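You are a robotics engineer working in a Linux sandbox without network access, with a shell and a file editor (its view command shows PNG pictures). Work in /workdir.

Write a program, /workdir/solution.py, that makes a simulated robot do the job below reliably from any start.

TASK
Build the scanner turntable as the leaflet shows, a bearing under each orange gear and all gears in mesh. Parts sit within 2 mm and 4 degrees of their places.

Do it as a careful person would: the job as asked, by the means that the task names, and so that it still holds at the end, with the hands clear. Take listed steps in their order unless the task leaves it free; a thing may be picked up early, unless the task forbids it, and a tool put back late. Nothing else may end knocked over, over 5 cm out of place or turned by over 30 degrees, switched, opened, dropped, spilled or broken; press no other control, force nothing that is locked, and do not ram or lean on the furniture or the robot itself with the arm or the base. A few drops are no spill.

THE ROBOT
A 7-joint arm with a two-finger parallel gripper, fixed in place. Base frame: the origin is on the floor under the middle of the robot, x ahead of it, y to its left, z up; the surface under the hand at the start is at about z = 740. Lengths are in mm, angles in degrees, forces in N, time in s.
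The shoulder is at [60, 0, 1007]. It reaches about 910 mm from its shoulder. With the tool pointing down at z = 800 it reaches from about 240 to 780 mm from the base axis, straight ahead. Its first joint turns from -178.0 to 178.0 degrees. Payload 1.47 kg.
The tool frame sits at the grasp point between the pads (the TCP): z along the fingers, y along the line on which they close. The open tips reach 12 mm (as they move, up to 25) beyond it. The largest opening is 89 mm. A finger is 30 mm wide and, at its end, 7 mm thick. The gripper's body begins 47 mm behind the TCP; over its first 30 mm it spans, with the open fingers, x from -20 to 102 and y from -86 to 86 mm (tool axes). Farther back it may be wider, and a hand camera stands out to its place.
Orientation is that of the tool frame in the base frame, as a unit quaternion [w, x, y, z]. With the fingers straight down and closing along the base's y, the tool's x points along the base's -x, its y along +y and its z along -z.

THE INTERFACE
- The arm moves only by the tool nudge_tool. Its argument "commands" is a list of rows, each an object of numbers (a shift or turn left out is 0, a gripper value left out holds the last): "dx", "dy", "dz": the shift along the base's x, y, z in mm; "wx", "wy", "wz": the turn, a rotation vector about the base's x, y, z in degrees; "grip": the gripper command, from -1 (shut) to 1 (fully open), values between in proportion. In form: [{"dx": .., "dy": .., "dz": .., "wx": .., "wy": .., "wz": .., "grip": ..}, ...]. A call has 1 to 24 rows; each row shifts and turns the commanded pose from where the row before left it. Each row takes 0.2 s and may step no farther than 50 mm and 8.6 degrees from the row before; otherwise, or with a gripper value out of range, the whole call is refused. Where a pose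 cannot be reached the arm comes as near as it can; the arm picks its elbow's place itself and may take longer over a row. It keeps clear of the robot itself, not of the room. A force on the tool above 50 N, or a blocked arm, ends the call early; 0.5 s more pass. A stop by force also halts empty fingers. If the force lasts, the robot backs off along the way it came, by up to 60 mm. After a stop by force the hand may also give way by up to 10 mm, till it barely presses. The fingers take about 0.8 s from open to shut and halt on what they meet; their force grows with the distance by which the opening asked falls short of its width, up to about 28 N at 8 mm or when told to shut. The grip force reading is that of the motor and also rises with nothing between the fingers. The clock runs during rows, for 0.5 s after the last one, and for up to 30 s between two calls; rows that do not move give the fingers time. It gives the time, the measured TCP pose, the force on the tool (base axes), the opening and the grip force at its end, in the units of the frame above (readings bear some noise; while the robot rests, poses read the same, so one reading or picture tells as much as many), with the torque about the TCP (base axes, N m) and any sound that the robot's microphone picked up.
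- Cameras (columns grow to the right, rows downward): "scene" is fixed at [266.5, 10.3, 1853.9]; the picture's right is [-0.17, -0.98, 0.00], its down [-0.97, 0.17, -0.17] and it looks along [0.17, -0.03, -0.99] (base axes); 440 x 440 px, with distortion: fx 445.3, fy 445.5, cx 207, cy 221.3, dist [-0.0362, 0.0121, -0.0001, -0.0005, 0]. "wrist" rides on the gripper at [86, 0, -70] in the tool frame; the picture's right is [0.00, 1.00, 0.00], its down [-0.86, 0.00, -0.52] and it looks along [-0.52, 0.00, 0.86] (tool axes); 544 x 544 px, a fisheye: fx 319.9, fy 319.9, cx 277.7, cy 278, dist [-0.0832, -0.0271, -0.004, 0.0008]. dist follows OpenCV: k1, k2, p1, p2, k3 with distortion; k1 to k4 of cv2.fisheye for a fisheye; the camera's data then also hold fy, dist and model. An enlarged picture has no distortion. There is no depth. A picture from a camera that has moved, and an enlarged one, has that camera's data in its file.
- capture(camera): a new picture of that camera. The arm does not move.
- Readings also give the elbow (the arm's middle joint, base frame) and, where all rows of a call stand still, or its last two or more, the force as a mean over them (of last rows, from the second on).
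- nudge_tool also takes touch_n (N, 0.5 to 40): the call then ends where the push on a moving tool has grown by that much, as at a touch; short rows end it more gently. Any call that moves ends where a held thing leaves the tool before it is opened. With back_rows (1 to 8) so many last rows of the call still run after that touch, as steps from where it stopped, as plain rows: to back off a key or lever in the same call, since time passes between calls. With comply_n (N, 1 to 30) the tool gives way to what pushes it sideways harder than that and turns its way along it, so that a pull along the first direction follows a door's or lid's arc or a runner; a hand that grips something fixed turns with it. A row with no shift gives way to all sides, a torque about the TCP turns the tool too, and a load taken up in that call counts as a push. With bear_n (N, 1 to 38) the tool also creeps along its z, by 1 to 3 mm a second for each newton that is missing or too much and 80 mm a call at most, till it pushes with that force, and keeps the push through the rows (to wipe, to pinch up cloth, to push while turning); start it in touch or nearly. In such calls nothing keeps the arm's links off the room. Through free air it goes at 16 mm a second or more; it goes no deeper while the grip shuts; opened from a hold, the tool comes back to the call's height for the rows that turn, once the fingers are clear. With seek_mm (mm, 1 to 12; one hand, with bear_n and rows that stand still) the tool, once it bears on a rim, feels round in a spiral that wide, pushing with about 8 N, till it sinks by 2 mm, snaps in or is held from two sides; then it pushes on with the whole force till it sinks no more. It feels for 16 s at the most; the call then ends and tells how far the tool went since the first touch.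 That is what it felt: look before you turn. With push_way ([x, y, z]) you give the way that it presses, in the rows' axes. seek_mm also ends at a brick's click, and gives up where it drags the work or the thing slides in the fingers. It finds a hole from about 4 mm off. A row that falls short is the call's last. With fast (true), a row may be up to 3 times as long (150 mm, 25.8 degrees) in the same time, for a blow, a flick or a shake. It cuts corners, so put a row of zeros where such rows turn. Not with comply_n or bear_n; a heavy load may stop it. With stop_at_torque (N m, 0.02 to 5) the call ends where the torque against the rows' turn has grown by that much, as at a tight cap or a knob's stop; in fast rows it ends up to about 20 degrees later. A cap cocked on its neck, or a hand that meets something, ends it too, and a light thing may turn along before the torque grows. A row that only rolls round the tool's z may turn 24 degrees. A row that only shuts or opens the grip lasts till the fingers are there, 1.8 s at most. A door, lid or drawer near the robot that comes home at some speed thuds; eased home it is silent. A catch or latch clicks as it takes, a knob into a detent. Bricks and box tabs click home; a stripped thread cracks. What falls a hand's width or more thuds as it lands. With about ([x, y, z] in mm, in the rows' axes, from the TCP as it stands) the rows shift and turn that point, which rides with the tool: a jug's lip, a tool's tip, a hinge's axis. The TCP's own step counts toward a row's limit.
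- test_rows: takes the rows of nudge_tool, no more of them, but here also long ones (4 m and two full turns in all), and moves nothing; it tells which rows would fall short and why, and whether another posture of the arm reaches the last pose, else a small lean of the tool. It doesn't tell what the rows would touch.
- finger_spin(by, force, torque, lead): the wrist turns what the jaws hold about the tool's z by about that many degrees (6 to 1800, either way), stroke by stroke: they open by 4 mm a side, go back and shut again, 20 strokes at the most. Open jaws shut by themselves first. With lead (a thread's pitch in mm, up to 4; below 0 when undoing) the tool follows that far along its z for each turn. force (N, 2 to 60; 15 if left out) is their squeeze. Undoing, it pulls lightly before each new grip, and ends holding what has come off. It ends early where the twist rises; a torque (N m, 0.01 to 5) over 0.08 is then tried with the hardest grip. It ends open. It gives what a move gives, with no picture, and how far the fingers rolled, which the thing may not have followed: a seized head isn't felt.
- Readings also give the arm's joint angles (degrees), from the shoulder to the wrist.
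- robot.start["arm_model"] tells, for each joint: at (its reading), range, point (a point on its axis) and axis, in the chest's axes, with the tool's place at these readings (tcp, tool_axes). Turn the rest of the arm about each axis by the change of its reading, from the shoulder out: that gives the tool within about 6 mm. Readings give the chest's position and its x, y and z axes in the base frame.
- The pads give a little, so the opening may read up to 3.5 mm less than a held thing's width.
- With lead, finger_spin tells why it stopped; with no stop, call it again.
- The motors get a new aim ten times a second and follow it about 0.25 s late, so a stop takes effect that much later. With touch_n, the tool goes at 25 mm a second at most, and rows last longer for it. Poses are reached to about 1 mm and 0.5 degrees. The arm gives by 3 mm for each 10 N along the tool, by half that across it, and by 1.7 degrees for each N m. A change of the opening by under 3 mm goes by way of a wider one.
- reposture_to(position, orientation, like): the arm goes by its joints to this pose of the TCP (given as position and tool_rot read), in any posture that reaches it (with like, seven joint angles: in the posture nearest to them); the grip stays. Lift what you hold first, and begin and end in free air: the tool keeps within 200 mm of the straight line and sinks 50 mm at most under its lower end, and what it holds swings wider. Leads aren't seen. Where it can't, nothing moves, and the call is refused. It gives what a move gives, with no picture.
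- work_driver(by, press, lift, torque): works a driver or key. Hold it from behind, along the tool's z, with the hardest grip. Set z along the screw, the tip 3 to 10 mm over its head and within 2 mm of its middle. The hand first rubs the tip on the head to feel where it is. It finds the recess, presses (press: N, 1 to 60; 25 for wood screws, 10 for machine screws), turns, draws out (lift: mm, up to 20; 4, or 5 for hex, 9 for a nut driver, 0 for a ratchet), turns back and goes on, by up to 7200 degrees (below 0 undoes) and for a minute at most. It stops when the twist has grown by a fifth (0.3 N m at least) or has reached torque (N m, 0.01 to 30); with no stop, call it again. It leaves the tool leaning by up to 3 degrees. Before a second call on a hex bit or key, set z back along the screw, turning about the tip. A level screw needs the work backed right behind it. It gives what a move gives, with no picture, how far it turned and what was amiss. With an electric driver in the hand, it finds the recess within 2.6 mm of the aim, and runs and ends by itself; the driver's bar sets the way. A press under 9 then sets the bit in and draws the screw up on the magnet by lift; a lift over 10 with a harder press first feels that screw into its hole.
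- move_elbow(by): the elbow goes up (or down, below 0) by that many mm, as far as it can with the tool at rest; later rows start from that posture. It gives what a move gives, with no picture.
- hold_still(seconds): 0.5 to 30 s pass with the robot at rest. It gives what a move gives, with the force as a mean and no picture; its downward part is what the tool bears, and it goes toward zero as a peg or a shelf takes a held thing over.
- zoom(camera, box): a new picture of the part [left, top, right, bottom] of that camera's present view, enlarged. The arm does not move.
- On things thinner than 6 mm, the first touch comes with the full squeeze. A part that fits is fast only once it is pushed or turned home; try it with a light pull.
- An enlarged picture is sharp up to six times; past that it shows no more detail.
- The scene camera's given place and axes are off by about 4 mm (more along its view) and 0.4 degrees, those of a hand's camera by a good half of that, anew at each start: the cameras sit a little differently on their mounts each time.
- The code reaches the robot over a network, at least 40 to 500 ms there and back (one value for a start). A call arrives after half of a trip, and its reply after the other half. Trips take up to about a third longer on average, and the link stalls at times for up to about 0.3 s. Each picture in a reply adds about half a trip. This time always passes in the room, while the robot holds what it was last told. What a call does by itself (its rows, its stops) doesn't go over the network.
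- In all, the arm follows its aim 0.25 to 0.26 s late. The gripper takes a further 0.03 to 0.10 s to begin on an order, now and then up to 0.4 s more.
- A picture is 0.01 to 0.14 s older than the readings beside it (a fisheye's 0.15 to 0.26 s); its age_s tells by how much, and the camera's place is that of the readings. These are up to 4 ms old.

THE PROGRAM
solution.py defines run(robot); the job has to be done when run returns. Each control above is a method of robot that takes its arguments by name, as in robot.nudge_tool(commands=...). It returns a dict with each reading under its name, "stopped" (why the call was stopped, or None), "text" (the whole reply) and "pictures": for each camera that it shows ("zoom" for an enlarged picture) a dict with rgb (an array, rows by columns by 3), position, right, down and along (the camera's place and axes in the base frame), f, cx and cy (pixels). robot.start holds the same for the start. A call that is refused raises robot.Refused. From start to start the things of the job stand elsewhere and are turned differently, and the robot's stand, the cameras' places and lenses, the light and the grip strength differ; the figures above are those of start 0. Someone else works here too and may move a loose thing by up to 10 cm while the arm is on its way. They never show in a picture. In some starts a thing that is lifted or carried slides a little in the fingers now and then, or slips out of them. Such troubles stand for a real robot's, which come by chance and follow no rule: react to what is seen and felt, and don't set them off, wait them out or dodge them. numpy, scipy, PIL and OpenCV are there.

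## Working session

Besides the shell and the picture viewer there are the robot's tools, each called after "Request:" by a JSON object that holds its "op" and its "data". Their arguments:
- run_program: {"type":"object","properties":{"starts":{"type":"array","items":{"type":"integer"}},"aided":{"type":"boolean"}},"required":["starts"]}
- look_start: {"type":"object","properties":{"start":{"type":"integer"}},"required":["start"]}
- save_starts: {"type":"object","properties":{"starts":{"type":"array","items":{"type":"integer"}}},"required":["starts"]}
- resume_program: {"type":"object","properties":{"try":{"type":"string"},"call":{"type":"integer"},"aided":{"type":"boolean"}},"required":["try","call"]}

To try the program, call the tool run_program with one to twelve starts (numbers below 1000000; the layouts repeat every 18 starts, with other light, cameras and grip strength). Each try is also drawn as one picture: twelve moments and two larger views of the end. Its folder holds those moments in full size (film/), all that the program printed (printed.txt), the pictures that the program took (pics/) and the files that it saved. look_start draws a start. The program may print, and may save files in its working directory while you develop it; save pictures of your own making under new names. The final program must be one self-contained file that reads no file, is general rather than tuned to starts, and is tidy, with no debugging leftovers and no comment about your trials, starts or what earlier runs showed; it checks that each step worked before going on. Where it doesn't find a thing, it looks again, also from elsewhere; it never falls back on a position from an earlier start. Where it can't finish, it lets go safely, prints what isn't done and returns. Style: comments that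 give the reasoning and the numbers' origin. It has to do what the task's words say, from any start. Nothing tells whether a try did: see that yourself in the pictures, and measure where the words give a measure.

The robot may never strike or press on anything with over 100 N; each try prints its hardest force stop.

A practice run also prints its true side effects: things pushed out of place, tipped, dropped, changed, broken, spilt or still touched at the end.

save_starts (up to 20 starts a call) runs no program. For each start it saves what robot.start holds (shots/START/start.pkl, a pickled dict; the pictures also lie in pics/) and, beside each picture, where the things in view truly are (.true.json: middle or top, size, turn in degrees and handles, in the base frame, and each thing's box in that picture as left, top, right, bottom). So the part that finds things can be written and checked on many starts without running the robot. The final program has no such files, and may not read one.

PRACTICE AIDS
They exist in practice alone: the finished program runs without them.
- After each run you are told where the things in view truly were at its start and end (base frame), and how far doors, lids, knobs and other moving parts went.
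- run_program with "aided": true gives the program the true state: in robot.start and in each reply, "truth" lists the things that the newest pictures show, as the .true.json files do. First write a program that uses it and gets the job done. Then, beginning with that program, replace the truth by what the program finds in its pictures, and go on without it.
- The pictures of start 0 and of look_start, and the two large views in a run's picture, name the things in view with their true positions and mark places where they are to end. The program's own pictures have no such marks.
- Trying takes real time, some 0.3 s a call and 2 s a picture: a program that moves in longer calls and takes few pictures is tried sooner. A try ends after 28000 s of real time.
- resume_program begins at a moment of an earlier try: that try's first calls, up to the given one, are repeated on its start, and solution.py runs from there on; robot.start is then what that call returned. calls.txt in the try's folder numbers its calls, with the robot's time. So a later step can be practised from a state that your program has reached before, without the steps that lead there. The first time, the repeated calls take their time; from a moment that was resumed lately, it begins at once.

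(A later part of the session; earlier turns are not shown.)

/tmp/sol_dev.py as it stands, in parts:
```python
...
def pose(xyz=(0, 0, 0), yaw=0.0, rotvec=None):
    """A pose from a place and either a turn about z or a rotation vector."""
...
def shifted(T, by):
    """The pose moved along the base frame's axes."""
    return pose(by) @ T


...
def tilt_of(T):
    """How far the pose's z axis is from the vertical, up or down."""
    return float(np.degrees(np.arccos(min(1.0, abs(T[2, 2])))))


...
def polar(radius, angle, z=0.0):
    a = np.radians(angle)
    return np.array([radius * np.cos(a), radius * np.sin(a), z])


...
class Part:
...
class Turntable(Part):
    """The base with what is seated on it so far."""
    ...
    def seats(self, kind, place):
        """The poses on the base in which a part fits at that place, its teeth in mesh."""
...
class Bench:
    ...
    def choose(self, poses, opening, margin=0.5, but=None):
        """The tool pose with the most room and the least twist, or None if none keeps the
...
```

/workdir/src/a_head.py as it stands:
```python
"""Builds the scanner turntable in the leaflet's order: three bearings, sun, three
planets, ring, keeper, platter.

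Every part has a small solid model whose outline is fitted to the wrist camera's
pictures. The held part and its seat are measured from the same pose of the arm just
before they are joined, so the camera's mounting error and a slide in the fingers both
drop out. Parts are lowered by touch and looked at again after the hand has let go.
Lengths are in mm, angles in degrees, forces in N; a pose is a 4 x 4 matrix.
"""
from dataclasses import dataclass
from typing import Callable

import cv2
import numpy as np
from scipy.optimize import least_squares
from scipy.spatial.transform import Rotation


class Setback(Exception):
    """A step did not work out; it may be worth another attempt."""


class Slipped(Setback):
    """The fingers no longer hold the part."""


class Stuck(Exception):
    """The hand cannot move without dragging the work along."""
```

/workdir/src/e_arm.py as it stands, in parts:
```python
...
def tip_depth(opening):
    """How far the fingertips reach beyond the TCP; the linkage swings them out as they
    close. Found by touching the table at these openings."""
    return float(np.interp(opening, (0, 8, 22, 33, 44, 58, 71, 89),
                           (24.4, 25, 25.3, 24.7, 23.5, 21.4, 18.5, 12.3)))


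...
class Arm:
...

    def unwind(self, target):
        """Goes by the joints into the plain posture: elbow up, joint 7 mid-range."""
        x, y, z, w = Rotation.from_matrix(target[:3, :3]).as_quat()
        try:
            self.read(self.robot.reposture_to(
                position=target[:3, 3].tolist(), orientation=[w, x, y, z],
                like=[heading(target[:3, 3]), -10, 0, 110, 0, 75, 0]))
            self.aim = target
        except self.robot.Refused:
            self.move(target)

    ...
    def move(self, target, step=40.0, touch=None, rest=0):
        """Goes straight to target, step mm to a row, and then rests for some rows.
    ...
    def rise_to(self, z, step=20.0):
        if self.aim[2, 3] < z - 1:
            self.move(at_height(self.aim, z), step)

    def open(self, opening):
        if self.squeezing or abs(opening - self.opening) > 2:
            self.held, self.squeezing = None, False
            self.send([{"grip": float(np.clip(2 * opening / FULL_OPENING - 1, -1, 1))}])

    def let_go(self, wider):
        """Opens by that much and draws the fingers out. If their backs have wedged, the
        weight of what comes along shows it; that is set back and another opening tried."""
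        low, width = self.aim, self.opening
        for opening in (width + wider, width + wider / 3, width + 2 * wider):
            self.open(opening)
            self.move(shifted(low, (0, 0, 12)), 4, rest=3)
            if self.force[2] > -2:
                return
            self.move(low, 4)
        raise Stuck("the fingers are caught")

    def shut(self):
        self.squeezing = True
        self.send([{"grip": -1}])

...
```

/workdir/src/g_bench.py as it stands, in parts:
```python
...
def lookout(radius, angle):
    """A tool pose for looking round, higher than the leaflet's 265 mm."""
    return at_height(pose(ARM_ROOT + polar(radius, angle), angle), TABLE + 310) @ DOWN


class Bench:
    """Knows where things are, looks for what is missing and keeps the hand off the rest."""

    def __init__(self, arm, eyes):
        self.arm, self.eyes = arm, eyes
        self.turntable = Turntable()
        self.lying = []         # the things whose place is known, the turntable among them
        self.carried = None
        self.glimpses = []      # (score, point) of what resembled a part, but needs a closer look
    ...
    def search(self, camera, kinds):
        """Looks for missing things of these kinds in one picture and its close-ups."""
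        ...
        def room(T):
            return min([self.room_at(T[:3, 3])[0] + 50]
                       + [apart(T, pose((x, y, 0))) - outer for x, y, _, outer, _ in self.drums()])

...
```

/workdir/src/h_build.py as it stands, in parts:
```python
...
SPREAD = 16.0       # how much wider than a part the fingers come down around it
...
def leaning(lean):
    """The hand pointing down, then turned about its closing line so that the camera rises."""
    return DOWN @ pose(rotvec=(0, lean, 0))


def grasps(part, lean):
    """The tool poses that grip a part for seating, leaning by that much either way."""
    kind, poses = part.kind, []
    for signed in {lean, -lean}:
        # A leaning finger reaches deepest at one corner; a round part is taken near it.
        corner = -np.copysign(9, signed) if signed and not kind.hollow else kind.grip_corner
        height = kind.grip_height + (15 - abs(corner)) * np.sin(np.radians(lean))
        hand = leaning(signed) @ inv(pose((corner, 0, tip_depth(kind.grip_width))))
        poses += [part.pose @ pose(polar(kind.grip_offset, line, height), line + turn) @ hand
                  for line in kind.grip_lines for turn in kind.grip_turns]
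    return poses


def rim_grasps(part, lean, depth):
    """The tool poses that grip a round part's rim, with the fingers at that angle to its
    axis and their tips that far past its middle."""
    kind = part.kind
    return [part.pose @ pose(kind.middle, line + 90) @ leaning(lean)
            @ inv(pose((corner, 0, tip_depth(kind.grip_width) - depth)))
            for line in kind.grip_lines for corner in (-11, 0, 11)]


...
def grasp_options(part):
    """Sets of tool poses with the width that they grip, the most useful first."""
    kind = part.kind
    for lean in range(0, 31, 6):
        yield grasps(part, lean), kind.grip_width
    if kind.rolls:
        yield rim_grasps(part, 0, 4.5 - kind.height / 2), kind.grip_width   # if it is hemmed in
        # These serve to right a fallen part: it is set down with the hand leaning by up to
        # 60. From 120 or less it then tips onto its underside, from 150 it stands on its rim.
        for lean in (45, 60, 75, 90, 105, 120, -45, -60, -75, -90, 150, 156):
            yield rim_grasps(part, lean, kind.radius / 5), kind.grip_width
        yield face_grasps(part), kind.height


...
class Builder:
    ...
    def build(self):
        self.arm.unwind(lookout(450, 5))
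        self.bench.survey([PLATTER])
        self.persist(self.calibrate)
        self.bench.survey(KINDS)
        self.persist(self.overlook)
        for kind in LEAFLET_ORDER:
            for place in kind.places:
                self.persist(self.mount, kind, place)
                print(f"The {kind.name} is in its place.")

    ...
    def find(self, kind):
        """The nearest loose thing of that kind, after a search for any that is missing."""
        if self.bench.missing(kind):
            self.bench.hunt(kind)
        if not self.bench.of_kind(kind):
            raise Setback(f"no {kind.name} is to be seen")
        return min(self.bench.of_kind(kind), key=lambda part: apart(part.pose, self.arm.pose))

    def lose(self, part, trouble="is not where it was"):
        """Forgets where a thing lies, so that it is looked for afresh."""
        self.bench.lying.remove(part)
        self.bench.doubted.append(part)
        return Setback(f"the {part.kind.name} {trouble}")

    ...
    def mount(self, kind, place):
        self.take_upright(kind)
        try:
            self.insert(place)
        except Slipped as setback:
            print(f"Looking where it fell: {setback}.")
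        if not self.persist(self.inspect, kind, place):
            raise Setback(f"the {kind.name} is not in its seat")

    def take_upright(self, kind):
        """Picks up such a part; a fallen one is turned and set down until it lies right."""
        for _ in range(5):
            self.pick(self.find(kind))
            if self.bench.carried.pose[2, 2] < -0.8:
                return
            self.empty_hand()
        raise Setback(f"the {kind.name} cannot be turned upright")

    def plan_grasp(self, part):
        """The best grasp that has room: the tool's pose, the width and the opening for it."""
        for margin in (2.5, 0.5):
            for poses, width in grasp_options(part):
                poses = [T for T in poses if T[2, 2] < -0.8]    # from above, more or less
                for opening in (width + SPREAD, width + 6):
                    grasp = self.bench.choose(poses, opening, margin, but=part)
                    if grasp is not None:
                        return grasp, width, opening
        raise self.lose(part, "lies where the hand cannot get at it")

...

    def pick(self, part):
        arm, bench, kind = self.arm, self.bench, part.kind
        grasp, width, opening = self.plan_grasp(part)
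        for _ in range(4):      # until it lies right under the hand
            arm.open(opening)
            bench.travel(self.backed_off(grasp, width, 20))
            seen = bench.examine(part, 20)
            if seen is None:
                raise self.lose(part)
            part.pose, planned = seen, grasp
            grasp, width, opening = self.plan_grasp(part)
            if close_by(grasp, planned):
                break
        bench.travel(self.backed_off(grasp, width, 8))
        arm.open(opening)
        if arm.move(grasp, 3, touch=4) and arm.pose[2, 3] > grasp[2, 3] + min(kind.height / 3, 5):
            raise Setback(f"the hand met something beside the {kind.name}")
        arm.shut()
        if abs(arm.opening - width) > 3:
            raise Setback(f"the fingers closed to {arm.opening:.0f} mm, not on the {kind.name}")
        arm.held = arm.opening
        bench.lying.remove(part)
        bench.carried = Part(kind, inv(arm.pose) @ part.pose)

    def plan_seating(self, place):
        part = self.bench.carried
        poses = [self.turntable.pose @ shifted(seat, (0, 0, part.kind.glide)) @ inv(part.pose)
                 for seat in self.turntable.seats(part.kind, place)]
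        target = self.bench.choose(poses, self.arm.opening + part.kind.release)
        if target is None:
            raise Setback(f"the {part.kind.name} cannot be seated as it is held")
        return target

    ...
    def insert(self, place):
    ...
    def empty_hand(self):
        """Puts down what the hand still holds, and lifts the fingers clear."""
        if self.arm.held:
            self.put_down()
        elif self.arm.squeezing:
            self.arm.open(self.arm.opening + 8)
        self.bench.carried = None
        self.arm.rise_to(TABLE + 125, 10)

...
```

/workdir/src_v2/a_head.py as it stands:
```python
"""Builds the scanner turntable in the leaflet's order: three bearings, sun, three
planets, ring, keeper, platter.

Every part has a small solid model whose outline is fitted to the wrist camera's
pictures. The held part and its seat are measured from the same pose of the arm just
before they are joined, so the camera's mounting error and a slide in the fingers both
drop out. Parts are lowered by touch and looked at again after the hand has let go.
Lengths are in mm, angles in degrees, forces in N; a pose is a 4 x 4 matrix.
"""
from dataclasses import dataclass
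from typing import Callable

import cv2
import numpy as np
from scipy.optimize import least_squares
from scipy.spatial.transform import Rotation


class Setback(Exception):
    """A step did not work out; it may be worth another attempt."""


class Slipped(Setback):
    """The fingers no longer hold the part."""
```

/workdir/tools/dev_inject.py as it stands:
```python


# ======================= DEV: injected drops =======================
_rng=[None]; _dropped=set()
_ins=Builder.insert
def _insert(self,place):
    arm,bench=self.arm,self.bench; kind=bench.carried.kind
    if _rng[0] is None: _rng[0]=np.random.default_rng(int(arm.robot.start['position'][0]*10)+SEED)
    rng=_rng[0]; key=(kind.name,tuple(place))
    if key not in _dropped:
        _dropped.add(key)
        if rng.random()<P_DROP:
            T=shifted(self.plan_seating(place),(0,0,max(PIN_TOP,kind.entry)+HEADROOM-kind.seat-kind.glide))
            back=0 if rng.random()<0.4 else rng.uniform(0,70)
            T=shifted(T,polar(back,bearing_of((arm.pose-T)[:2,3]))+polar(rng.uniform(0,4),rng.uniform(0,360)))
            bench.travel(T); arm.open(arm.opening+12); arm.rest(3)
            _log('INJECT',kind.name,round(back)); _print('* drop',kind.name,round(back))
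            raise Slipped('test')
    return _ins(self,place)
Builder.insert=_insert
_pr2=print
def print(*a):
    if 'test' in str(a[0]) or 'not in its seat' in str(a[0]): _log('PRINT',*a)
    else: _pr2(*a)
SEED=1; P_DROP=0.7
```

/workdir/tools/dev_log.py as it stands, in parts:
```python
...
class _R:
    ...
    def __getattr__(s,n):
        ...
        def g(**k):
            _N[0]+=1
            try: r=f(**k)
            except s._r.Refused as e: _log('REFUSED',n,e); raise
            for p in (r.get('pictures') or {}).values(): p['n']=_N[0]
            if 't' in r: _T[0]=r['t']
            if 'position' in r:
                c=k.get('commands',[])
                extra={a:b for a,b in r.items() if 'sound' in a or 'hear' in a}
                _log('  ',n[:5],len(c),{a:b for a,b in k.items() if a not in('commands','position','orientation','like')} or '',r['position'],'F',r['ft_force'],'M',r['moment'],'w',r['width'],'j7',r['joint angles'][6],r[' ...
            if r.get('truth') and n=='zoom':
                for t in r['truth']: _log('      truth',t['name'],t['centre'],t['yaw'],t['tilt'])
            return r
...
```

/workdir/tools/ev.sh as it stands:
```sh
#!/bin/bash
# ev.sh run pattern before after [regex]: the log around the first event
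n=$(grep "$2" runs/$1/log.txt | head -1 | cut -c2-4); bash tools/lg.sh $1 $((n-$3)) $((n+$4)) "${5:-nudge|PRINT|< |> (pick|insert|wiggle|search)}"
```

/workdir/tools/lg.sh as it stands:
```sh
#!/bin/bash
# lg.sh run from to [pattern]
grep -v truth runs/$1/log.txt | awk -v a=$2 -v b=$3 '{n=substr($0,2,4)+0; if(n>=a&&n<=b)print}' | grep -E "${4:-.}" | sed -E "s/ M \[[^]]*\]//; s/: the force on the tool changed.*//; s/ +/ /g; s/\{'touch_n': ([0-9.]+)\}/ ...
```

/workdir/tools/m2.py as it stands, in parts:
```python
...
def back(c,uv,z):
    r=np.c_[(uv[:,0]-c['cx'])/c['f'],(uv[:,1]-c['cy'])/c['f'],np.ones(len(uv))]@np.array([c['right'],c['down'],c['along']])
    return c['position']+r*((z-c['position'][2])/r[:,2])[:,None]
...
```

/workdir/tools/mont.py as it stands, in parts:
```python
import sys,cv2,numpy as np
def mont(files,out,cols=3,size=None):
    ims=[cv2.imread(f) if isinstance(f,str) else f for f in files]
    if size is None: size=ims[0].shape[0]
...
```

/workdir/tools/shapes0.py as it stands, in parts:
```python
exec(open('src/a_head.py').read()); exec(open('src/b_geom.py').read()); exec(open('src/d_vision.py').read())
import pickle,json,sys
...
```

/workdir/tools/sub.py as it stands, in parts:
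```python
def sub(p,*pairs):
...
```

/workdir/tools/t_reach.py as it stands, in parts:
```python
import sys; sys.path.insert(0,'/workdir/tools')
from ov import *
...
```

View /workdir/runs/026_start24/film.png

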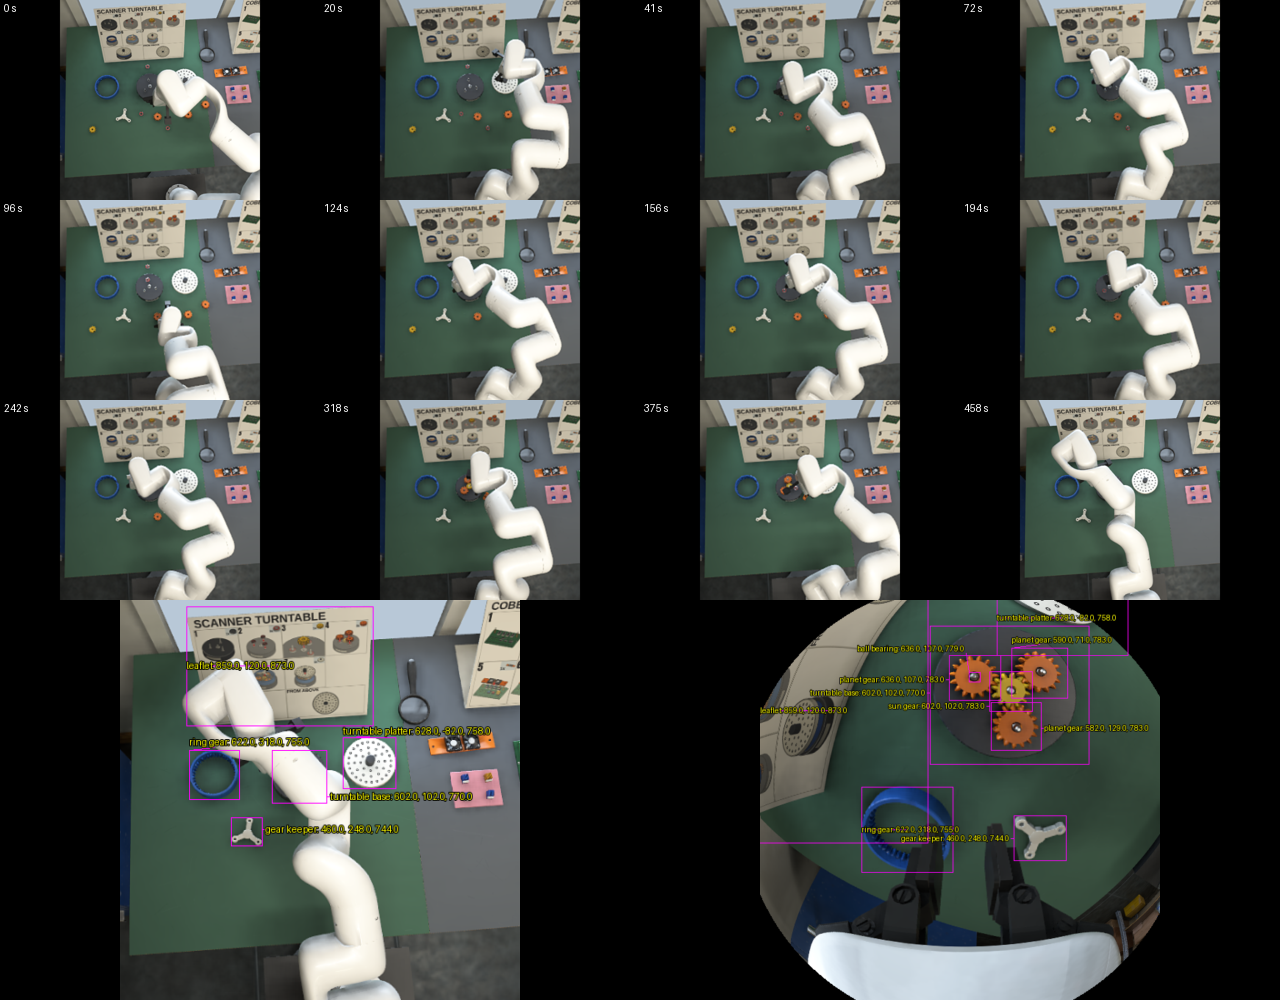

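```bash
cd /workdir && grep -n "put_down" runs/026_start24/log.txt; bash tools/ev.sh 026_start24 "put_down" 8 45 "nudge|PRINT|< (plan|exam|line)|> (put|ins)" | sed -E 's/ F \[[^]]*\]//'; grep "truth gear keeper" runs/026_start24/log.txt | awk '{k=$(NF-4)$(NF-3); if(k!=p)print; p=k}'; grep -c put_down runs/02[3-6]*/log.txt | grep -v ":0"
```

```text
2089:[284   402] > put_down
[276 375] < plan_grasp (542.03,17.18,777.47) y-116.7 t32.7 w41.6 o57.6
[277 386] nudge 1 [557.9, 32.6, 890.0] w 57.6 j7 -83.1 
[278 391] nudge 24 [529.7, 10.7, 860.3] w 57.6 j7 30.0 
[279 394] nudge 10 [517.5, 2.6, 848.9] w 57.6 j7 66.5 
[280 395] nudge 3 [518.3, 1.4, 822.8] w 57.6 j7 64.2 
[281 395] < examine (554.90,29.14,761.16) y-34.5 t90.0
[281 395] < plan_grasp (542.12,17.56,777.63) y-116.8 t32.6 w41.6 o57.6
[282 397] nudge 3 [525.2, 5.7, 810.4] w 57.6 j7 64.8 
[283 400] nudge 13 t4 [542.0, 18.2, 778.0] w 57.6 j7 64.1 
[284 402] nudge 1 [541.5, 18.1, 778.5] w 41.5 j7 64.5 
[284 402] > put_down
[285 403] nudge 3 [541.0, 16.7, 852.4] w 41.5 j7 67.8 
[286 407] nudge 17 [392.0, 414.9, 852.3] w 41.5 j7 -44.0 
[287 408] nudge 5 [392.2, 415.8, 787.5] w 41.5 j7 -37.8 
[288 412] nudge 19 t3 [392.4, 416.1, 767.2] w 41.5 j7 -36.1 stopped in row 16
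[289 414] nudge 3 [392.4, 416.1, 767.3] w 41.5 j7 -36.1 
[290 415] nudge 1 [392.2, 416.0, 767.2] w 57.6 j7 -36.1 
[291 416] nudge 6 [392.2, 415.6, 779.3] w 57.6 j7 -37.0 
[292 419] nudge 9 [391.4, 415.8, 865.4] w 57.6 j7 -45.5 
[292 419] < plan_grasp (407.87,413.94,764.76) y-10.5 t0.0 w41.6 o57.6
[293 421] nudge 7 [408.2, 413.4, 838.8] w 57.6 j7 -91.7 
[294 422] nudge 4 [407.9, 414.4, 796.7] w 57.6 j7 -89.9 
[295 422] < examine (404.19,413.28,740.00) y90.0 t0.0
[295 422] < plan_grasp (404.19,413.28,764.76) y-12.0 t0.0 w41.6 o57.6
[296 424] nudge 3 [403.5, 412.7, 784.7] w 57.6 j7 -86.9 
[297 426] nudge 7 t4 [403.8, 413.5, 765.0] w 57.6 j7 -86.7 
[298 428] nudge 1 [404.6, 413.7, 764.8] w 41.5 j7 -87.2 
[298 428] > insert 
[299 429] nudge 3 [403.8, 413.1, 838.9] w 41.5 j7 -89.0 
[300 433] nudge 16 [589.3, 69.7, 839.3] w 41.5 j7 -43.8 
[302 433] < line_up (589.78,72.02,800.80) y-105.4 t0.3
[303 434] nudge 3 [589.8, 71.9, 832.0] w 41.5 j7 -43.4 
[304 436] nudge 4 t4 [589.8, 72.2, 820.4] w 41.5 j7 -43.0 
[305 440] nudge 17 t6 [589.8, 71.9, 801.0] w 41.5 j7 -42.4 
[306 441] nudge 1 [589.8, 71.6, 799.3] w 47.7 j7 -41.9 
[307 442] nudge 6 [589.5, 72.4, 811.4] w 47.7 j7 -42.1 
[308 444] nudge 6 [590.1, 72.2, 863.9] w 47.7 j7 -43.8 
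[308 444] > inspect planet gear 
[309 446] nudge 6 [599.8, 162.3, 882.5] w 47.7 j7 -62.2 
[310 446] PRINT The planet gear is in its place.
[310 446] < plan_grasp (640.78,264.52,783.45) y19.7 t0.0 w7.3 o23.3
[311 448] nudge 1 [599.8, 162.2, 882.6] w 23.9 j7 -62.2 
[312 449] nudge 16 [599.3, 164.8, 880.7] w 23.9 j7 -62.3 
[312 449] PRINT Trying again: the arm did not get there (out of reach).
[312 449] < plan_grasp (640.78,264.52,783.45) y19.7 t0.0 w7.3 o23.3
[313 450] nudge 16 [599.7, 172.1, 878.7] w 23.9 j7 -68.9 
[313 450] PRINT Trying again: the arm did not get there (out of reach).
[313 450] < plan_grasp (640.78,264.52,783.45) y19.7 t0.0 w7.3 o23.3
[314 451] nudge 14 [599.0, 175.6, 877.5] w 23.9 j7 -71.7 
[314 451] PRINT Trying again: the arm did not get there (out of reach).
[314 451] < plan_grasp (640.78,264.52,783.45) y19.7 t0.0 w7.3 o23.3
[315 452] nudge 14 [599.9, 180.4, 874.1] w 23.9 j7 -79.9 
[315 452] PRINT Trying again: the arm did not get there (out of reach).
[315 452] < plan_grasp (640.78,264.52,783.45) y19.7 t0.0 w7.3 o23.3
[316 453] nudge 13 [599.6, 183.2, 873.4] w 23.9 j7 -83.9 
[316 453] PRINT Trying again: the arm did not get there (out of reach).
[316 453] < plan_grasp (640.78,264.52,783.45) y19.7 t0.0 w7.3 o23.3
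[317 454] nudge 12 [600.2, 186.1, 874.4] w 23.9 j7 -85.8 
[317 454] PRINT Stopped: the arm did not get there (out of reach).
[318 455] nudge 3 [598.4, 185.6, 890.7] w 23.9 j7 -84.3 
[318 455] PRINT Trying again: the arm did not get there (out of reach).
[319 456] nudge 2 [598.3, 185.6, 898.8] w 23.9 j7 -82.6 
[319 456] PRINT Trying again: the arm did not get there (out of reach).
[320 457] nudge 2 [596.5, 184.9, 910.1] w 23.9 j7 -83.6 
[320 457] PRINT Trying again: the arm did not get there (out of reach).
[321 458] nudge 1 [595.5, 185.2, 919.8] w 23.9 j7 -81.5 
[321 458] PRINT Not done: ring gear, keeper, platter.
[  4     8]       truth gear keeper [462.0, 248.0, 744.0] 18.0 0
[153   217]       truth gear keeper [460.0, 248.0, 744.0] 20.0 0
runs/023_start12/log.txt:2
runs/023_start13/log.txt:1
runs/024_start18/log.txt:3
runs/025_start11/log.txt:1
runs/026_start23/log.txt:10
runs/026_start24/log.txt:1
runs/026_start25/log.txt:2
runs/026_start28/log.txt:1
```

```bash
cd /workdir && cat > /tmp/p.py <<'EOF'
import sys; sys.path.insert(0,'/workdir/tools')
from sub import sub
sub('a_head.py',('from dataclasses','from contextlib import suppress\nfrom dataclasses'))
sub('e_arm.py',
 (('    def let_go(self','    def shut(self'),'''    def comes_free(self):
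        """Lifts the hand a little. If the weight shows that the turntable (6.5 N) comes along,
        and not just a part (1 N at most), sets it back."""
        low = self.aim
        self.move(shifted(low, (0, 0, 12)), 4, touch=10, rest=4)
        free = self.force[2] > -3
        if not free:
            self.move(low, 4, touch=15)
        return free

    def let_go(self, wider):
        """Opens by that much and draws the fingers out, at another opening if they wedge."""
        for opening in self.opening + wider * np.array([1, 1 / 3, 2]):
            self.open(opening)
            if self.comes_free():
                return
        raise Stuck("the fingers are caught")

'''),
 ('''    def unwind(self, target):
        """Goes by the joints into the plain posture: elbow up, joint 7 mid-range."""
''','''    def contorted(self):
        """Leaning the hand can flip the wrist into a posture that soon runs out of room."""
        return abs(self.joints[4]) > 80

    def unwind(self, target):
        """Goes by the joints into the plain posture: elbow up, joint 7 mid-range."""
        with suppress(Setback):
            self.rise_to(TABLE + 200)       # the tool may sink by 50 on the way
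'''))
sub('g_bench.py',
 ('''class Bench:''','''HOME = lookout(450, 5)


class Bench:'''))
sub('h_build.py',
 ('self.arm.unwind(lookout(450, 5))','self.arm.unwind(HOME)'),
 ('''        bench.carried = Part(kind, inv(arm.pose) @ part.pose)
''','''        bench.carried = Part(kind, inv(arm.pose) @ part.pose)
        if not arm.comes_free():
            arm.held = None
            raise Setback(f"the fingers caught the turntable along with the {kind.name}")
'''),
 ('''            self.arm.open(self.arm.opening + 8)
        self.bench.carried = None
''','''            self.arm.let_go(8)
        self.bench.carried = None
        if self.arm.contorted():
            self.arm.unwind(HOME)
'''))
sub('/workdir/tools/dev_log.py',("'j7',r['joint angles'][6]","'j',[round(j) for j in r['joint angles'][2:]]"))
EOF
python3 /tmp/p.py; sed -i 's/^SEED=1/SEED=2/' tools/dev_inject.py; bash tools/build.sh tools/dev_log.py tools/dev_inject.py; python3 - <<'EOF'
import re,glob,numpy as np,collections
W=collections.defaultdict(list)
for f in glob.glob('/workdir/runs/02[2-6]*/log.txt'):
    for l in open(f):
        m=re.search(r'nudge \d+ +\[.*?, .*?, (.*?)\] F \[.*?, .*?, (.*?)\].* w ([\d.]+)',l)
        if m and float(m[1])>835 and abs(float(m[2]))<4: W[round(float(m[3]))].append(float(m[2]))
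for w in (7,16,22,24,33,42): print(w,len(W[w]),np.mean(W[w]).round(2),np.std(W[w]).round(2))
EOF
```

```text
7 34 -0.79 0.5
16 80 -0.05 0.51
22 203 -0.11 0.5
24 95 -0.53 0.74
33 46 -0.12 0.51
42 182 -0.06 0.5
```

Request:
{"op": "run_program", "data": {"starts": [33,34,35,36,37,39], "aided": true}}

```text
start 33: the program ran to its end; ended at 608 s after 410 calls; force stops 0; side effects: none; picture: runs/028_start33/film.png
truly, at the start (base frame, mm): turntable base middle [666.0, 45.0, 770.0], turned -6.0 degrees; ball bearing middle [430.0, 49.0, 743.0], turned 75.0 degrees; planet gear middle [529.0, -75.0, 747.0], turned -137.0 degrees; ball bearing middle [633.0, 239.0, 743.0], turned 146.0 degrees; planet gear middle [519.0, 13.0, 747.0], turned 87.0 degrees; ball bearing middle [576.0, 158.0, 743.0], turned 129.0 degrees; planet gear middle [567.0, -233.0, 747.0], turned 176.0 degrees; sun gear middle [527.0, 101.0, 747.0], turned -114.0 degrees; ring gear middle [594.0, 362.0, 755.0], turned 36.0 degrees; gear keeper middle [494.0, 208.0, 744.0], turned 139.0 degrees; turntable platter middle [700.0, -140.0, 758.0], turned 5.0 degrees
truly, at the end (base frame, mm): turntable base middle [666.0, 46.0, 770.0], turned -6.0 degrees; turntable platter middle [667.0, 45.0, 814.0], turned 54.0 degrees; leaflet middle [923.0, 60.0, 873.0], turned -92.0 degrees; magnifying glass middle [870.0, -270.0, 749.0], turned 176.0 degrees; stepper driver middle [614.0, -370.0, 756.0], turned -86.0 degrees; stepper driver middle [566.0, -369.0, 756.0], turned -93.0 degrees; fan bridge middle [715.0, -380.0, 747.0], turned -87.0 degrees; antistatic pad middle [590.0, -400.0, 742.0], turned -90.0 degrees
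Trying again: the platter is not where it was.
* drop bearing 11
* drop bearing 1
* drop planet gear 40
* drop planet gear 20
* drop ring gear 38
* drop platter 0
The turntable is built.
calls 410 t 607.5 cpu 51

start 34: the program ran to its end; ended at 246 s after 137 calls; force stops 0; side effects: none; picture: runs/028_start34/film.png
truly, at the start (base frame, mm): turntable base middle [663.0, 94.0, 770.0], turned -88.0 degrees; ball bearing middle [801.0, 274.0, 743.0], turned 10.0 degrees; planet gear middle [536.0, 136.0, 747.0], turned 170.0 degrees; ball bearing middle [476.0, 69.0, 743.0], turned -63.0 degrees; planet gear middle [537.0, -29.0, 747.0], turned 115.0 degrees; ball bearing middle [571.0, 204.0, 743.0], turned -132.0 degrees; planet gear middle [557.0, -190.0, 747.0], turned -28.0 degrees; sun gear middle [471.0, 165.0, 747.0], turned 57.0 degrees; ring gear middle [640.0, 444.0, 755.0], turned 175.0 degrees; gear keeper middle [707.0, 254.0, 744.0], turned 12.0 degrees; turntable platter middle [690.0, -106.0, 758.0], turned 5.0 degrees
truly, at the end (base frame, mm): turntable base middle [743.0, 80.0, 770.0], turned -93.0 degrees; ball bearing middle [801.0, 274.0, 743.0], turned 10.0 degrees; planet gear middle [536.0, 136.0, 747.0], turned 170.0 degrees; ball bearing middle [420.0, 346.0, 743.0], turned 101.0 degrees; planet gear middle [537.0, -29.0, 747.0], turned 115.0 degrees; ball bearing middle [725.0, 52.0, 779.0], turned -143.0 degrees; planet gear middle [557.0, -190.0, 747.0], turned -28.0 degrees; sun gear middle [471.0, 165.0, 747.0], turned 57.0 degrees; ring gear middle [640.0, 444.0, 755.0], turned 175.0 degrees; gear keeper middle [707.0, 254.0, 744.0], turned 12.0 degrees; turntable platter middle [690.0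, -106.0, 758.0], turned 5.0 degrees
* drop bearing 0
Trying again: the bearing cannot be seated as it is held.
Trying again: the bearing cannot be seated as it is held.
Trying again: the bearing cannot be seated as it is held.
Trying again: the bearing cannot be seated as it is held.
Trying again: the bearing cannot be seated as it is held.
Stopped: the bearing cannot be seated as it is held.
Not done: bearing, bearing, sun gear, planet gear, planet gear, planet gear, ring gear, keeper, platter.
calls 137 t 246.2 cpu 11

start 35: the program ran to its end; ended at 503 s after 325 calls; force stops 0; side effects: none; picture: runs/028_start35/film.png
truly, at the start (base frame, mm): turntable base middle [491.0, 98.0, 770.0], turned 91.0 degrees; ball bearing middle [391.0, 46.0, 743.0], turned -173.0 degrees; planet gear middle [479.0, -204.0, 747.0], turned 36.0 degrees; ball bearing middle [387.0, 141.0, 743.0], turned 47.0 degrees; planet gear middle [494.0, -32.0, 747.0], turned 72.0 degrees; ball bearing middle [690.0, 3.0, 743.0], turned 103.0 degrees; planet gear middle [457.0, -107.0, 747.0], turned -161.0 degrees; sun gear middle [612.0, 87.0, 747.0], turned 91.0 degrees; ring gear middle [582.0, 264.0, 755.0], turned -177.0 degrees; gear keeper middle [421.0, 312.0, 744.0], turned 15.0 degrees; turntable platter middle [663.0, -125.0, 758.0], turned 25.0 degrees; stepper driver middle [516.0, -369.0, 756.0], turned -93.0 degrees; stepper driver middle [564.0, -370.0, 756.0], turned -86.0 degrees; antistatic pad middle [540.0, -400.0, 742.0], turned -90.0 degrees; stepper driver middle [518.0, -428.0, 756.0], turned -96.0 degrees; stepper driver middle [563.0, -430.0, 756.0], turned -83.0 degrees
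truly, at the end (base frame, mm): turntable base middle [491.0, 98.0, 770.0], turned 91.0 degrees; turntable platter middle [492.0, 98.0, 814.0], turned -49.0 degrees; leaflet middle [865.0, 58.0, 873.0], turned -90.0 degrees
* drop bearing 37
* drop bearing 0
* drop sun gear 53
* drop planet gear 59
* drop planet gear 0
Looking where it fell: the part slipped out of the fingers.
Looking where it fell: the part slipped out of the fingers.
* drop platter 0
The turntable is built.
calls 325 t 502.9 cpu 28

start 36: the program ran to its end; ended at 599 s after 376 calls; force stops 0; side effects: none; picture: runs/028_start36/film.png
truly, at the start (base frame, mm): turntable base middle [569.0, 20.0, 770.0], turned 88.0 degrees; ball bearing middle [507.0, 290.0, 743.0], turned 14.0 degrees; planet gear middle [308.0, -276.0, 747.0], turned -132.0 degrees; ball bearing middle [511.0, -325.0, 743.0], turned 72.0 degrees; planet gear middle [524.0, -244.0, 747.0], turned 104.0 degrees; ball bearing middle [425.0, -25.0, 743.0], turned -30.0 degrees; planet gear middle [499.0, -124.0, 747.0], turned 174.0 degrees; sun gear middle [416.0, 179.0, 747.0], turned 13.0 degrees; ring gear middle [676.0, 279.0, 755.0], turned 176.0 degrees; gear keeper middle [362.0, 63.0, 744.0], turned -13.0 degrees; turntable platter middle [658.0, -235.0, 758.0], turned 20.0 degrees
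truly, at the end (base frame, mm): turntable base middle [569.0, 20.0, 770.0], turned 88.0 degrees; turntable platter middle [569.0, 21.0, 814.0], turned 48.0 degrees; leaflet middle [859.0, -30.0, 873.0], turned -90.0 degrees
* drop bearing 4
* drop bearing 48
* drop sun gear 51
* drop planet gear 0
* drop planet gear 0
The turntable is built.
calls 376 t 598.5 cpu 37

start 37: the program ran to its end; ended at 406 s after 277 calls; force stops 0; side effects: none; picture: runs/028_start37/film.png
truly, at the start (base frame, mm): turntable base middle [563.0, 99.0, 770.0], turned 178.0 degrees; ball bearing middle [343.0, 243.0, 743.0], turned 83.0 degrees; planet gear middle [484.0, -52.0, 747.0], turned 164.0 degrees; ball bearing middle [684.0, 17.0, 743.0], turned 130.0 degrees; planet gear middle [370.0, -107.0, 747.0], turned -97.0 degrees; ball bearing middle [410.0, 167.0, 743.0], turned -96.0 degrees; planet gear middle [403.0, -205.0, 747.0], turned -101.0 degrees; sun gear middle [558.0, 250.0, 747.0], turned 100.0 degrees; ring gear middle [591.0, 374.0, 755.0], turned -65.0 degrees; gear keeper middle [697.0, 186.0, 744.0], turned -94.0 degrees; turntable platter middle [656.0, -108.0, 758.0], turned 25.0 degrees
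truly, at the end (base frame, mm): turntable base middle [563.0, 100.0, 770.0], turned 178.0 degrees; turntable platter middle [562.0, 98.0, 814.0], turned 47.0 degrees; leaflet middle [869.0, 66.0, 873.0], turned -91.0 degrees
* drop bearing 45
* drop bearing 0
* drop planet gear 0
* drop planet gear 0
* drop planet gear 0
Trying again: the ring gear is not where it was.
* drop ring gear 0
* drop keeper 0
* drop platter 0
The turntable is built.
calls 277 t 406.2 cpu 19

start 39: the program ran to its end; ended at 502 s after 379 calls; force stops 0; side effects: none; picture: runs/028_start39/film.png
truly, at the start (base frame, mm): turntable base middle [622.0, 71.0, 770.0], turned -97.0 degrees; ball bearing middle [470.0, 154.0, 743.0], turned 135.0 degrees; planet gear middle [565.0, 206.0, 747.0], turned -29.0 degrees; ball bearing middle [505.0, 311.0, 743.0], turned 177.0 degrees; planet gear middle [363.0, -129.0, 747.0], turned -8.0 degrees; ball bearing middle [742.0, 75.0, 743.0], turned 0.0 degrees; planet gear middle [523.0, -230.0, 747.0], turned -83.0 degrees; sun gear middle [351.0, 56.0, 747.0], turned 97.0 degrees; ring gear middle [665.0, 334.0, 755.0], turned -105.0 degrees; gear keeper middle [523.0, 397.0, 744.0], turned 176.0 degrees; turntable platter middle [650.0, -127.0, 758.0], turned 24.0 degrees; leaflet middle [869.0, 60.0, 873.0], turned -89.0 degrees
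truly, at the end (base frame, mm): turntable base middle [622.0, 71.0, 770.0], turned -97.0 degrees; ball bearing middle [602.0, 43.0, 779.0], turned 130.0 degrees; planet gear middle [565.0, 206.0, 747.0], turned -29.0 degrees; ball bearing middle [608.0, 102.0, 779.0], turned 114.0 degrees; planet gear middle [363.0, -129.0, 747.0], turned -8.0 degrees; ball bearing middle [655.0, 67.0, 779.0], turned -151.0 degrees; planet gear middle [523.0, -230.0, 747.0], turned -83.0 degrees; sun gear middle [628.0, 78.0, 790.0], turned 145.0 degrees; ring gear middle [665.0, 334.0, 755.0], turned -105.0 degrees; gear keeper middle [523.0, 397.0, 744.0], turned 176.0 degrees; turntable platter middle [650.0, -127.0, 758.0], turned 24.0 degrees; leaflet middle [869.0, 60.0, 873.0], turned -89.0 degrees; magnifying glass middle [820.0, -270.0, 749.0], turned 176.0 degrees
* drop bearing 0
* drop sun gear 0
Trying again: the sun gear lies where the hand cannot get at it.
Trying again: the sun gear lies where the hand cannot get at it.
Trying again: the sun gear lies where the hand cannot get at it.
Trying again: the sun gear lies where the hand cannot get at it.
Stopped: the sun gear lies where the hand cannot get at it.
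Not done: sun gear, planet gear, planet gear, planet gear, ring gear, keeper, platter.
calls 379 t 501.7 cpu 81
```

```bash
cd /workdir && bash tools/ev.sh 028_start39 "cannot get at" 8 0 "PRINT|< |sun gear F" | tail -5; grep "truth sun" runs/028_start39/log.txt | tail -1; n=$(grep "cannot get at" runs/028_start39/log.txt | head -1 | cut -c2-4); python3 tools/ov.py 028_start39 3 450 $(bash tools/lg.sh 028_start39 $n $n "sun gear F" | sed 's/.*#//'); grep -h nudge runs/028_start3[3567]/log.txt | sed -E 's/.* j \[([^]]*)\].*/\1/' | python3 -c "
import sys,numpy as np
a=np.array([[float(x) for x in l.split(',')] for l in sys.stdin]); print(np.percentile(a,[0,1,50,99,100],axis=0))"
```

```text
[152 211] < examine None
[158 227] fit 156 sun gear F (625.50,75.18,787.24) y-13.3 t50.0 0.99 #125
[158 227] fit 158 sun gear F (624.32,75.72,787.05) y-13.6 t50.0 0.93 #127
[158 227] fit 154 sun gear F (623.79,74.18,787.24) y-13.7 t50.5 0.93 #129
[158 227] PRINT Trying again: the sun gear lies where the hand cannot get at it.
[378   493]       truth sun gear [628.0, 78.0, 790.0] 145.0 50
[[ -47.   45.  -57.  -11. -168.]
 [ -43.   50.  -46.   22. -156.]
 [  45.  118.   -4.   51.   -3.]
 [ 131.  158.   80.   99.  163.]
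 [ 141.  168.   96.  106.  171.]]
```

View /workdir/view/m.png

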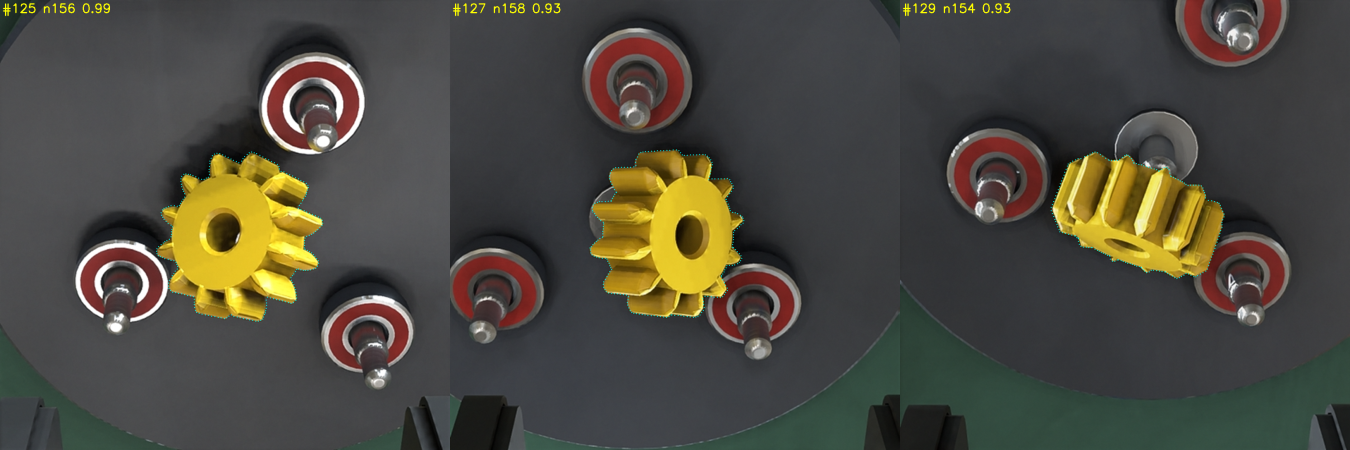

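```bash
cd /workdir && cat > /tmp/p.py <<'EOF'
import sys; sys.path.insert(0,'/workdir/tools')
from sub import sub
sub('e_arm.py',('abs(self.joints[4]) > 80','abs(self.joints[4]) > 70'))
sub('h_build.py',
 (('def grasps(part, lean):','def rim_grasps'),'''def grasps(part, lean):
    """The tool poses that grip a part for seating, with the hand leaning by that much."""
    kind = part.kind
    # A leaning finger reaches deepest at one corner; a round part is taken near it.
    corner = -np.copysign(9, lean) if lean and not kind.hollow else kind.grip_corner
    height = kind.grip_height + (15 - abs(corner)) * np.sin(np.radians(abs(lean)))
    hand = leaning(lean) @ inv(pose((corner, 0, tip_depth(kind.grip_width))))
    return [part.pose @ pose(polar(kind.grip_offset, line, height), line + turn) @ hand
            for line in kind.grip_lines for turn in kind.grip_turns]


'''),
 ('''    for lean in range(0, 31, 6):
''','''    for lean in sorted(range(-30, 31, 6), key=abs):     # a lean adds to the arm's reach
'''),
 ('self.take_upright(kind)','self.take_upright(kind, place)'),
 ('def take_upright(self, kind):','def take_upright(self, kind, place):'),
 ('self.pick(self.find(kind))','self.pick(self.find(kind), place)'),
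 (('    def plan_grasp','        raise self.lose(part, "lies'),'''    def seating(self, held, place, width):
        """The tool pose that puts a part, held like that, in its seat; None if there is none."""
        poses = [self.turntable.pose @ shifted(seat, (0, 0, held.kind.glide)) @ inv(held.pose)
                 for seat in self.turntable.seats(held.kind, place)]
        return self.bench.choose([T for T in poses if T[2, 2] < -0.8], width + held.kind.release)

    def plan_grasp(self, part, place):
        """The best grasp: the tool's pose, the width and the opening for it. If possible it
        has room to spare, comes from above, and lets the part be seated without a regrip."""
        for margin, steepest, direct in ((2.5, 37, True), (2.5, 37, False), (0.5, 55, False)):
            for poses, width in grasp_options(part):
                poses = [T for T in poses if T[2, 2] < -np.cos(np.radians(steepest))]
                for opening in (width + SPREAD, width + 6):
                    grasp = self.bench.choose(poses, opening, margin, but=part)
                    if grasp is None:
                        continue
                    held = Part(part.kind, inv(grasp) @ part.pose)
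                    if not direct or self.seating(held, place, width) is not None:
                        return grasp, width, opening
'''),
 ('def pick(self, part):','def pick(self, part, place):'),
 ('''        grasp, width, opening = self.plan_grasp(part)
        for _''','''        grasp, width, opening = self.plan_grasp(part, place)
        for _'''),
 ('self.plan_grasp(part)','self.plan_grasp(part, place)'),
 (('''        poses = [self.turntable.pose @ shifted(seat, (0, 0, part.kind.glide))''','''        if target is None:
            raise Setback(f"the {part.kind.name} cannot be seated'''),'''        target = self.seating(part, place, self.arm.opening)
'''))
EOF
python3 /tmp/p.py; cat > tools/t_plan.py <<'EOF'
import sys,time; sys.path.insert(0,'/workdir/tools')
from ov import *
class A: aim=lookout(450,0); pose=aim
def make(xy,yaw,n):
    B=Builder.__new__(Builder); b=B.bench=Bench.__new__(Bench); B.arm=b.arm=A; b.shunned=[]; b.doubted=[]; b.room=np.full((281,281),200.); b.carried=None
    t=B.turntable=b.turntable=Turntable(); t.pose=pose((*xy,740),yaw); b.lying=[t]
    steps=[(k,p) for k in LEAFLET_ORDER for p in k.places]
    t.parts=[Part(k,pose(p+(0,0,k.seat))) for k,p in steps[:n]]
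    return B,steps[n]
def tryit(B,part,place):
    B.bench.lying.append(part); t=time.time()
    try:
        g,w,o=B.plan_grasp(part,place); h=Part(part.kind,inv(g)@part.pose); B.bench.lying.remove(part)
        return f"t{tilt_of(g):.0f}w{w:.0f}{'S' if B.seating(h,place,w) is not None else '-'}({time.time()-t:.0f}s)"
    except Setback: return f'NONE({time.time()-t:.0f}s)'
if __name__=='__main__':
  for x in (743,790):
    for n in range(10):
        out=[]
        for yaw in (0,30,60,180,240):
            B,(k,p)=make((x,80),yaw,n); out.append(tryit(B,Part(k,pose((480,100,740),yaw*7)),p))
        print(x,k.name,out,flush=True)
  for n,post,top in ((3,MIDDLE,49),(4,PINS[0],53),(6,PINS[2],53)):
    out=[]
    for d in range(0,360 if n>3 else 61,40 if n>3 else 15):
        B,(k,p)=make((600,50),0,n)
        T=B.turntable.pose@pose(post+polar(5,d,top-2))@pose(rotvec=polar(50,d+90))
        out.append((d,tryit(B,Part(k,T),p)))
    print(k.name,out,flush=True)
EOF
timeout 570 python3 tools/t_plan.py
```

```text
743 bearing ['t6w22S(0s)', 't6w22S(0s)', 't0w22S(0s)', 't0w22S(0s)', 't0w22S(0s)']
743 bearing ['t0w22S(0s)', 't0w22S(0s)', 't0w22S(0s)', 't0w22S(0s)', 't6w22S(0s)']
743 bearing ['t0w22S(0s)', 't0w22S(0s)', 't0w22S(0s)', 't0w22S(0s)', 't0w22S(0s)']
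743 sun gear ['t0w34S(0s)', 't0w34S(0s)', 't0w34S(0s)', 't0w34S(0s)', 't0w34S(0s)']
743 planet gear ['t6w42S(0s)', 't6w42S(0s)', 't0w42S(0s)', 't0w42S(0s)', 't0w42S(0s)']
743 planet gear ['t0w42S(0s)', 't0w42S(0s)', 't0w42S(0s)', 't0w42S(0s)', 't6w42S(0s)']
743 planet gear ['t0w42S(0s)', 't0w42S(0s)', 't0w42S(0s)', 't0w42S(0s)', 't0w42S(0s)']
743 ring gear ['t0w7S(0s)', 't0w7S(0s)', 't0w7S(0s)', 't0w7S(0s)', 't0w7S(0s)']
743 keeper ['t0w16S(0s)', 't0w16S(0s)', 't0w16S(0s)', 't0w16S(0s)', 't0w16S(0s)']
743 platter ['t0w24S(0s)', 't0w24S(0s)', 't0w24S(0s)', 't0w24S(0s)', 't0w24S(0s)']
790 bearing ['t18w22S(1s)', 't18w22S(1s)', 't12w22S(0s)', 't0w22S(0s)', 't6w22S(0s)']
790 bearing ['t6w22S(0s)', 't0w22S(0s)', 't0w22S(0s)', 't12w22S(0s)', 't18w22S(1s)']
790 bearing ['t6w22S(0s)', 't6w22S(0s)', 't12w22S(0s)', 't12w22S(0s)', 't6w22S(0s)']
790 sun gear ['t12w34S(0s)', 't12w34S(0s)', 't12w34S(0s)', 't12w34S(0s)', 't12w34S(0s)']
790 planet gear ['t18w42S(0s)', 't18w42S(0s)', 't12w42S(0s)', 't0w42S(0s)', 't6w42S(0s)']
790 planet gear ['t6w42S(0s)', 't0w42S(0s)', 't0w42S(0s)', 't12w42S(0s)', 't18w42S(0s)']
790 planet gear ['t6w42S(0s)', 't12w42S(0s)', 't12w42S(0s)', 't12w42S(0s)', 't6w42S(0s)']
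790 ring gear ['t0w7S(0s)', 't0w7S(0s)', 't0w7S(0s)', 't0w7S(0s)', 't0w7S(0s)']
790 keeper ['t6w16S(0s)', 't0w16S(0s)', 't0w16S(0s)', 't0w16S(0s)', 't6w16S(0s)']
790 platter ['t12w24S(0s)', 't12w24S(0s)', 't12w24S(0s)', 't12w24S(0s)', 't12w24S(0s)']
sun gear [(0, 't27w34S(0s)'), (15, 't26w34S(0s)'), (30, 't27w34S(0s)'), (45, 't26w34-(0s)'), (60, 't54w14-(0s)')]
planet gear [(0, 't20w42S(0s)'), (40, 't27w42S(0s)'), (80, 't32w42S(0s)'), (120, 't33w42S(0s)'), (160, 't33w42S(0s)'), (200, 't30w42S(0s)'), (240, 't33w42S(0s)'), (280, 't32w42S(0s)'), (320, 't32w42S(0s)')]
planet gear [(0, 't33w42S(0s)'), (40, 't22w42S(0s)'), (80, 't22w42S(0s)'), (120, 't33w42S(0s)'), (160, 't34w42S(0s)'), (200, 't33w42S(0s)'), (240, 't32w42S(0s)'), (280, 't32w42S(0s)'), (320, 't34w42S(0s)')]
```

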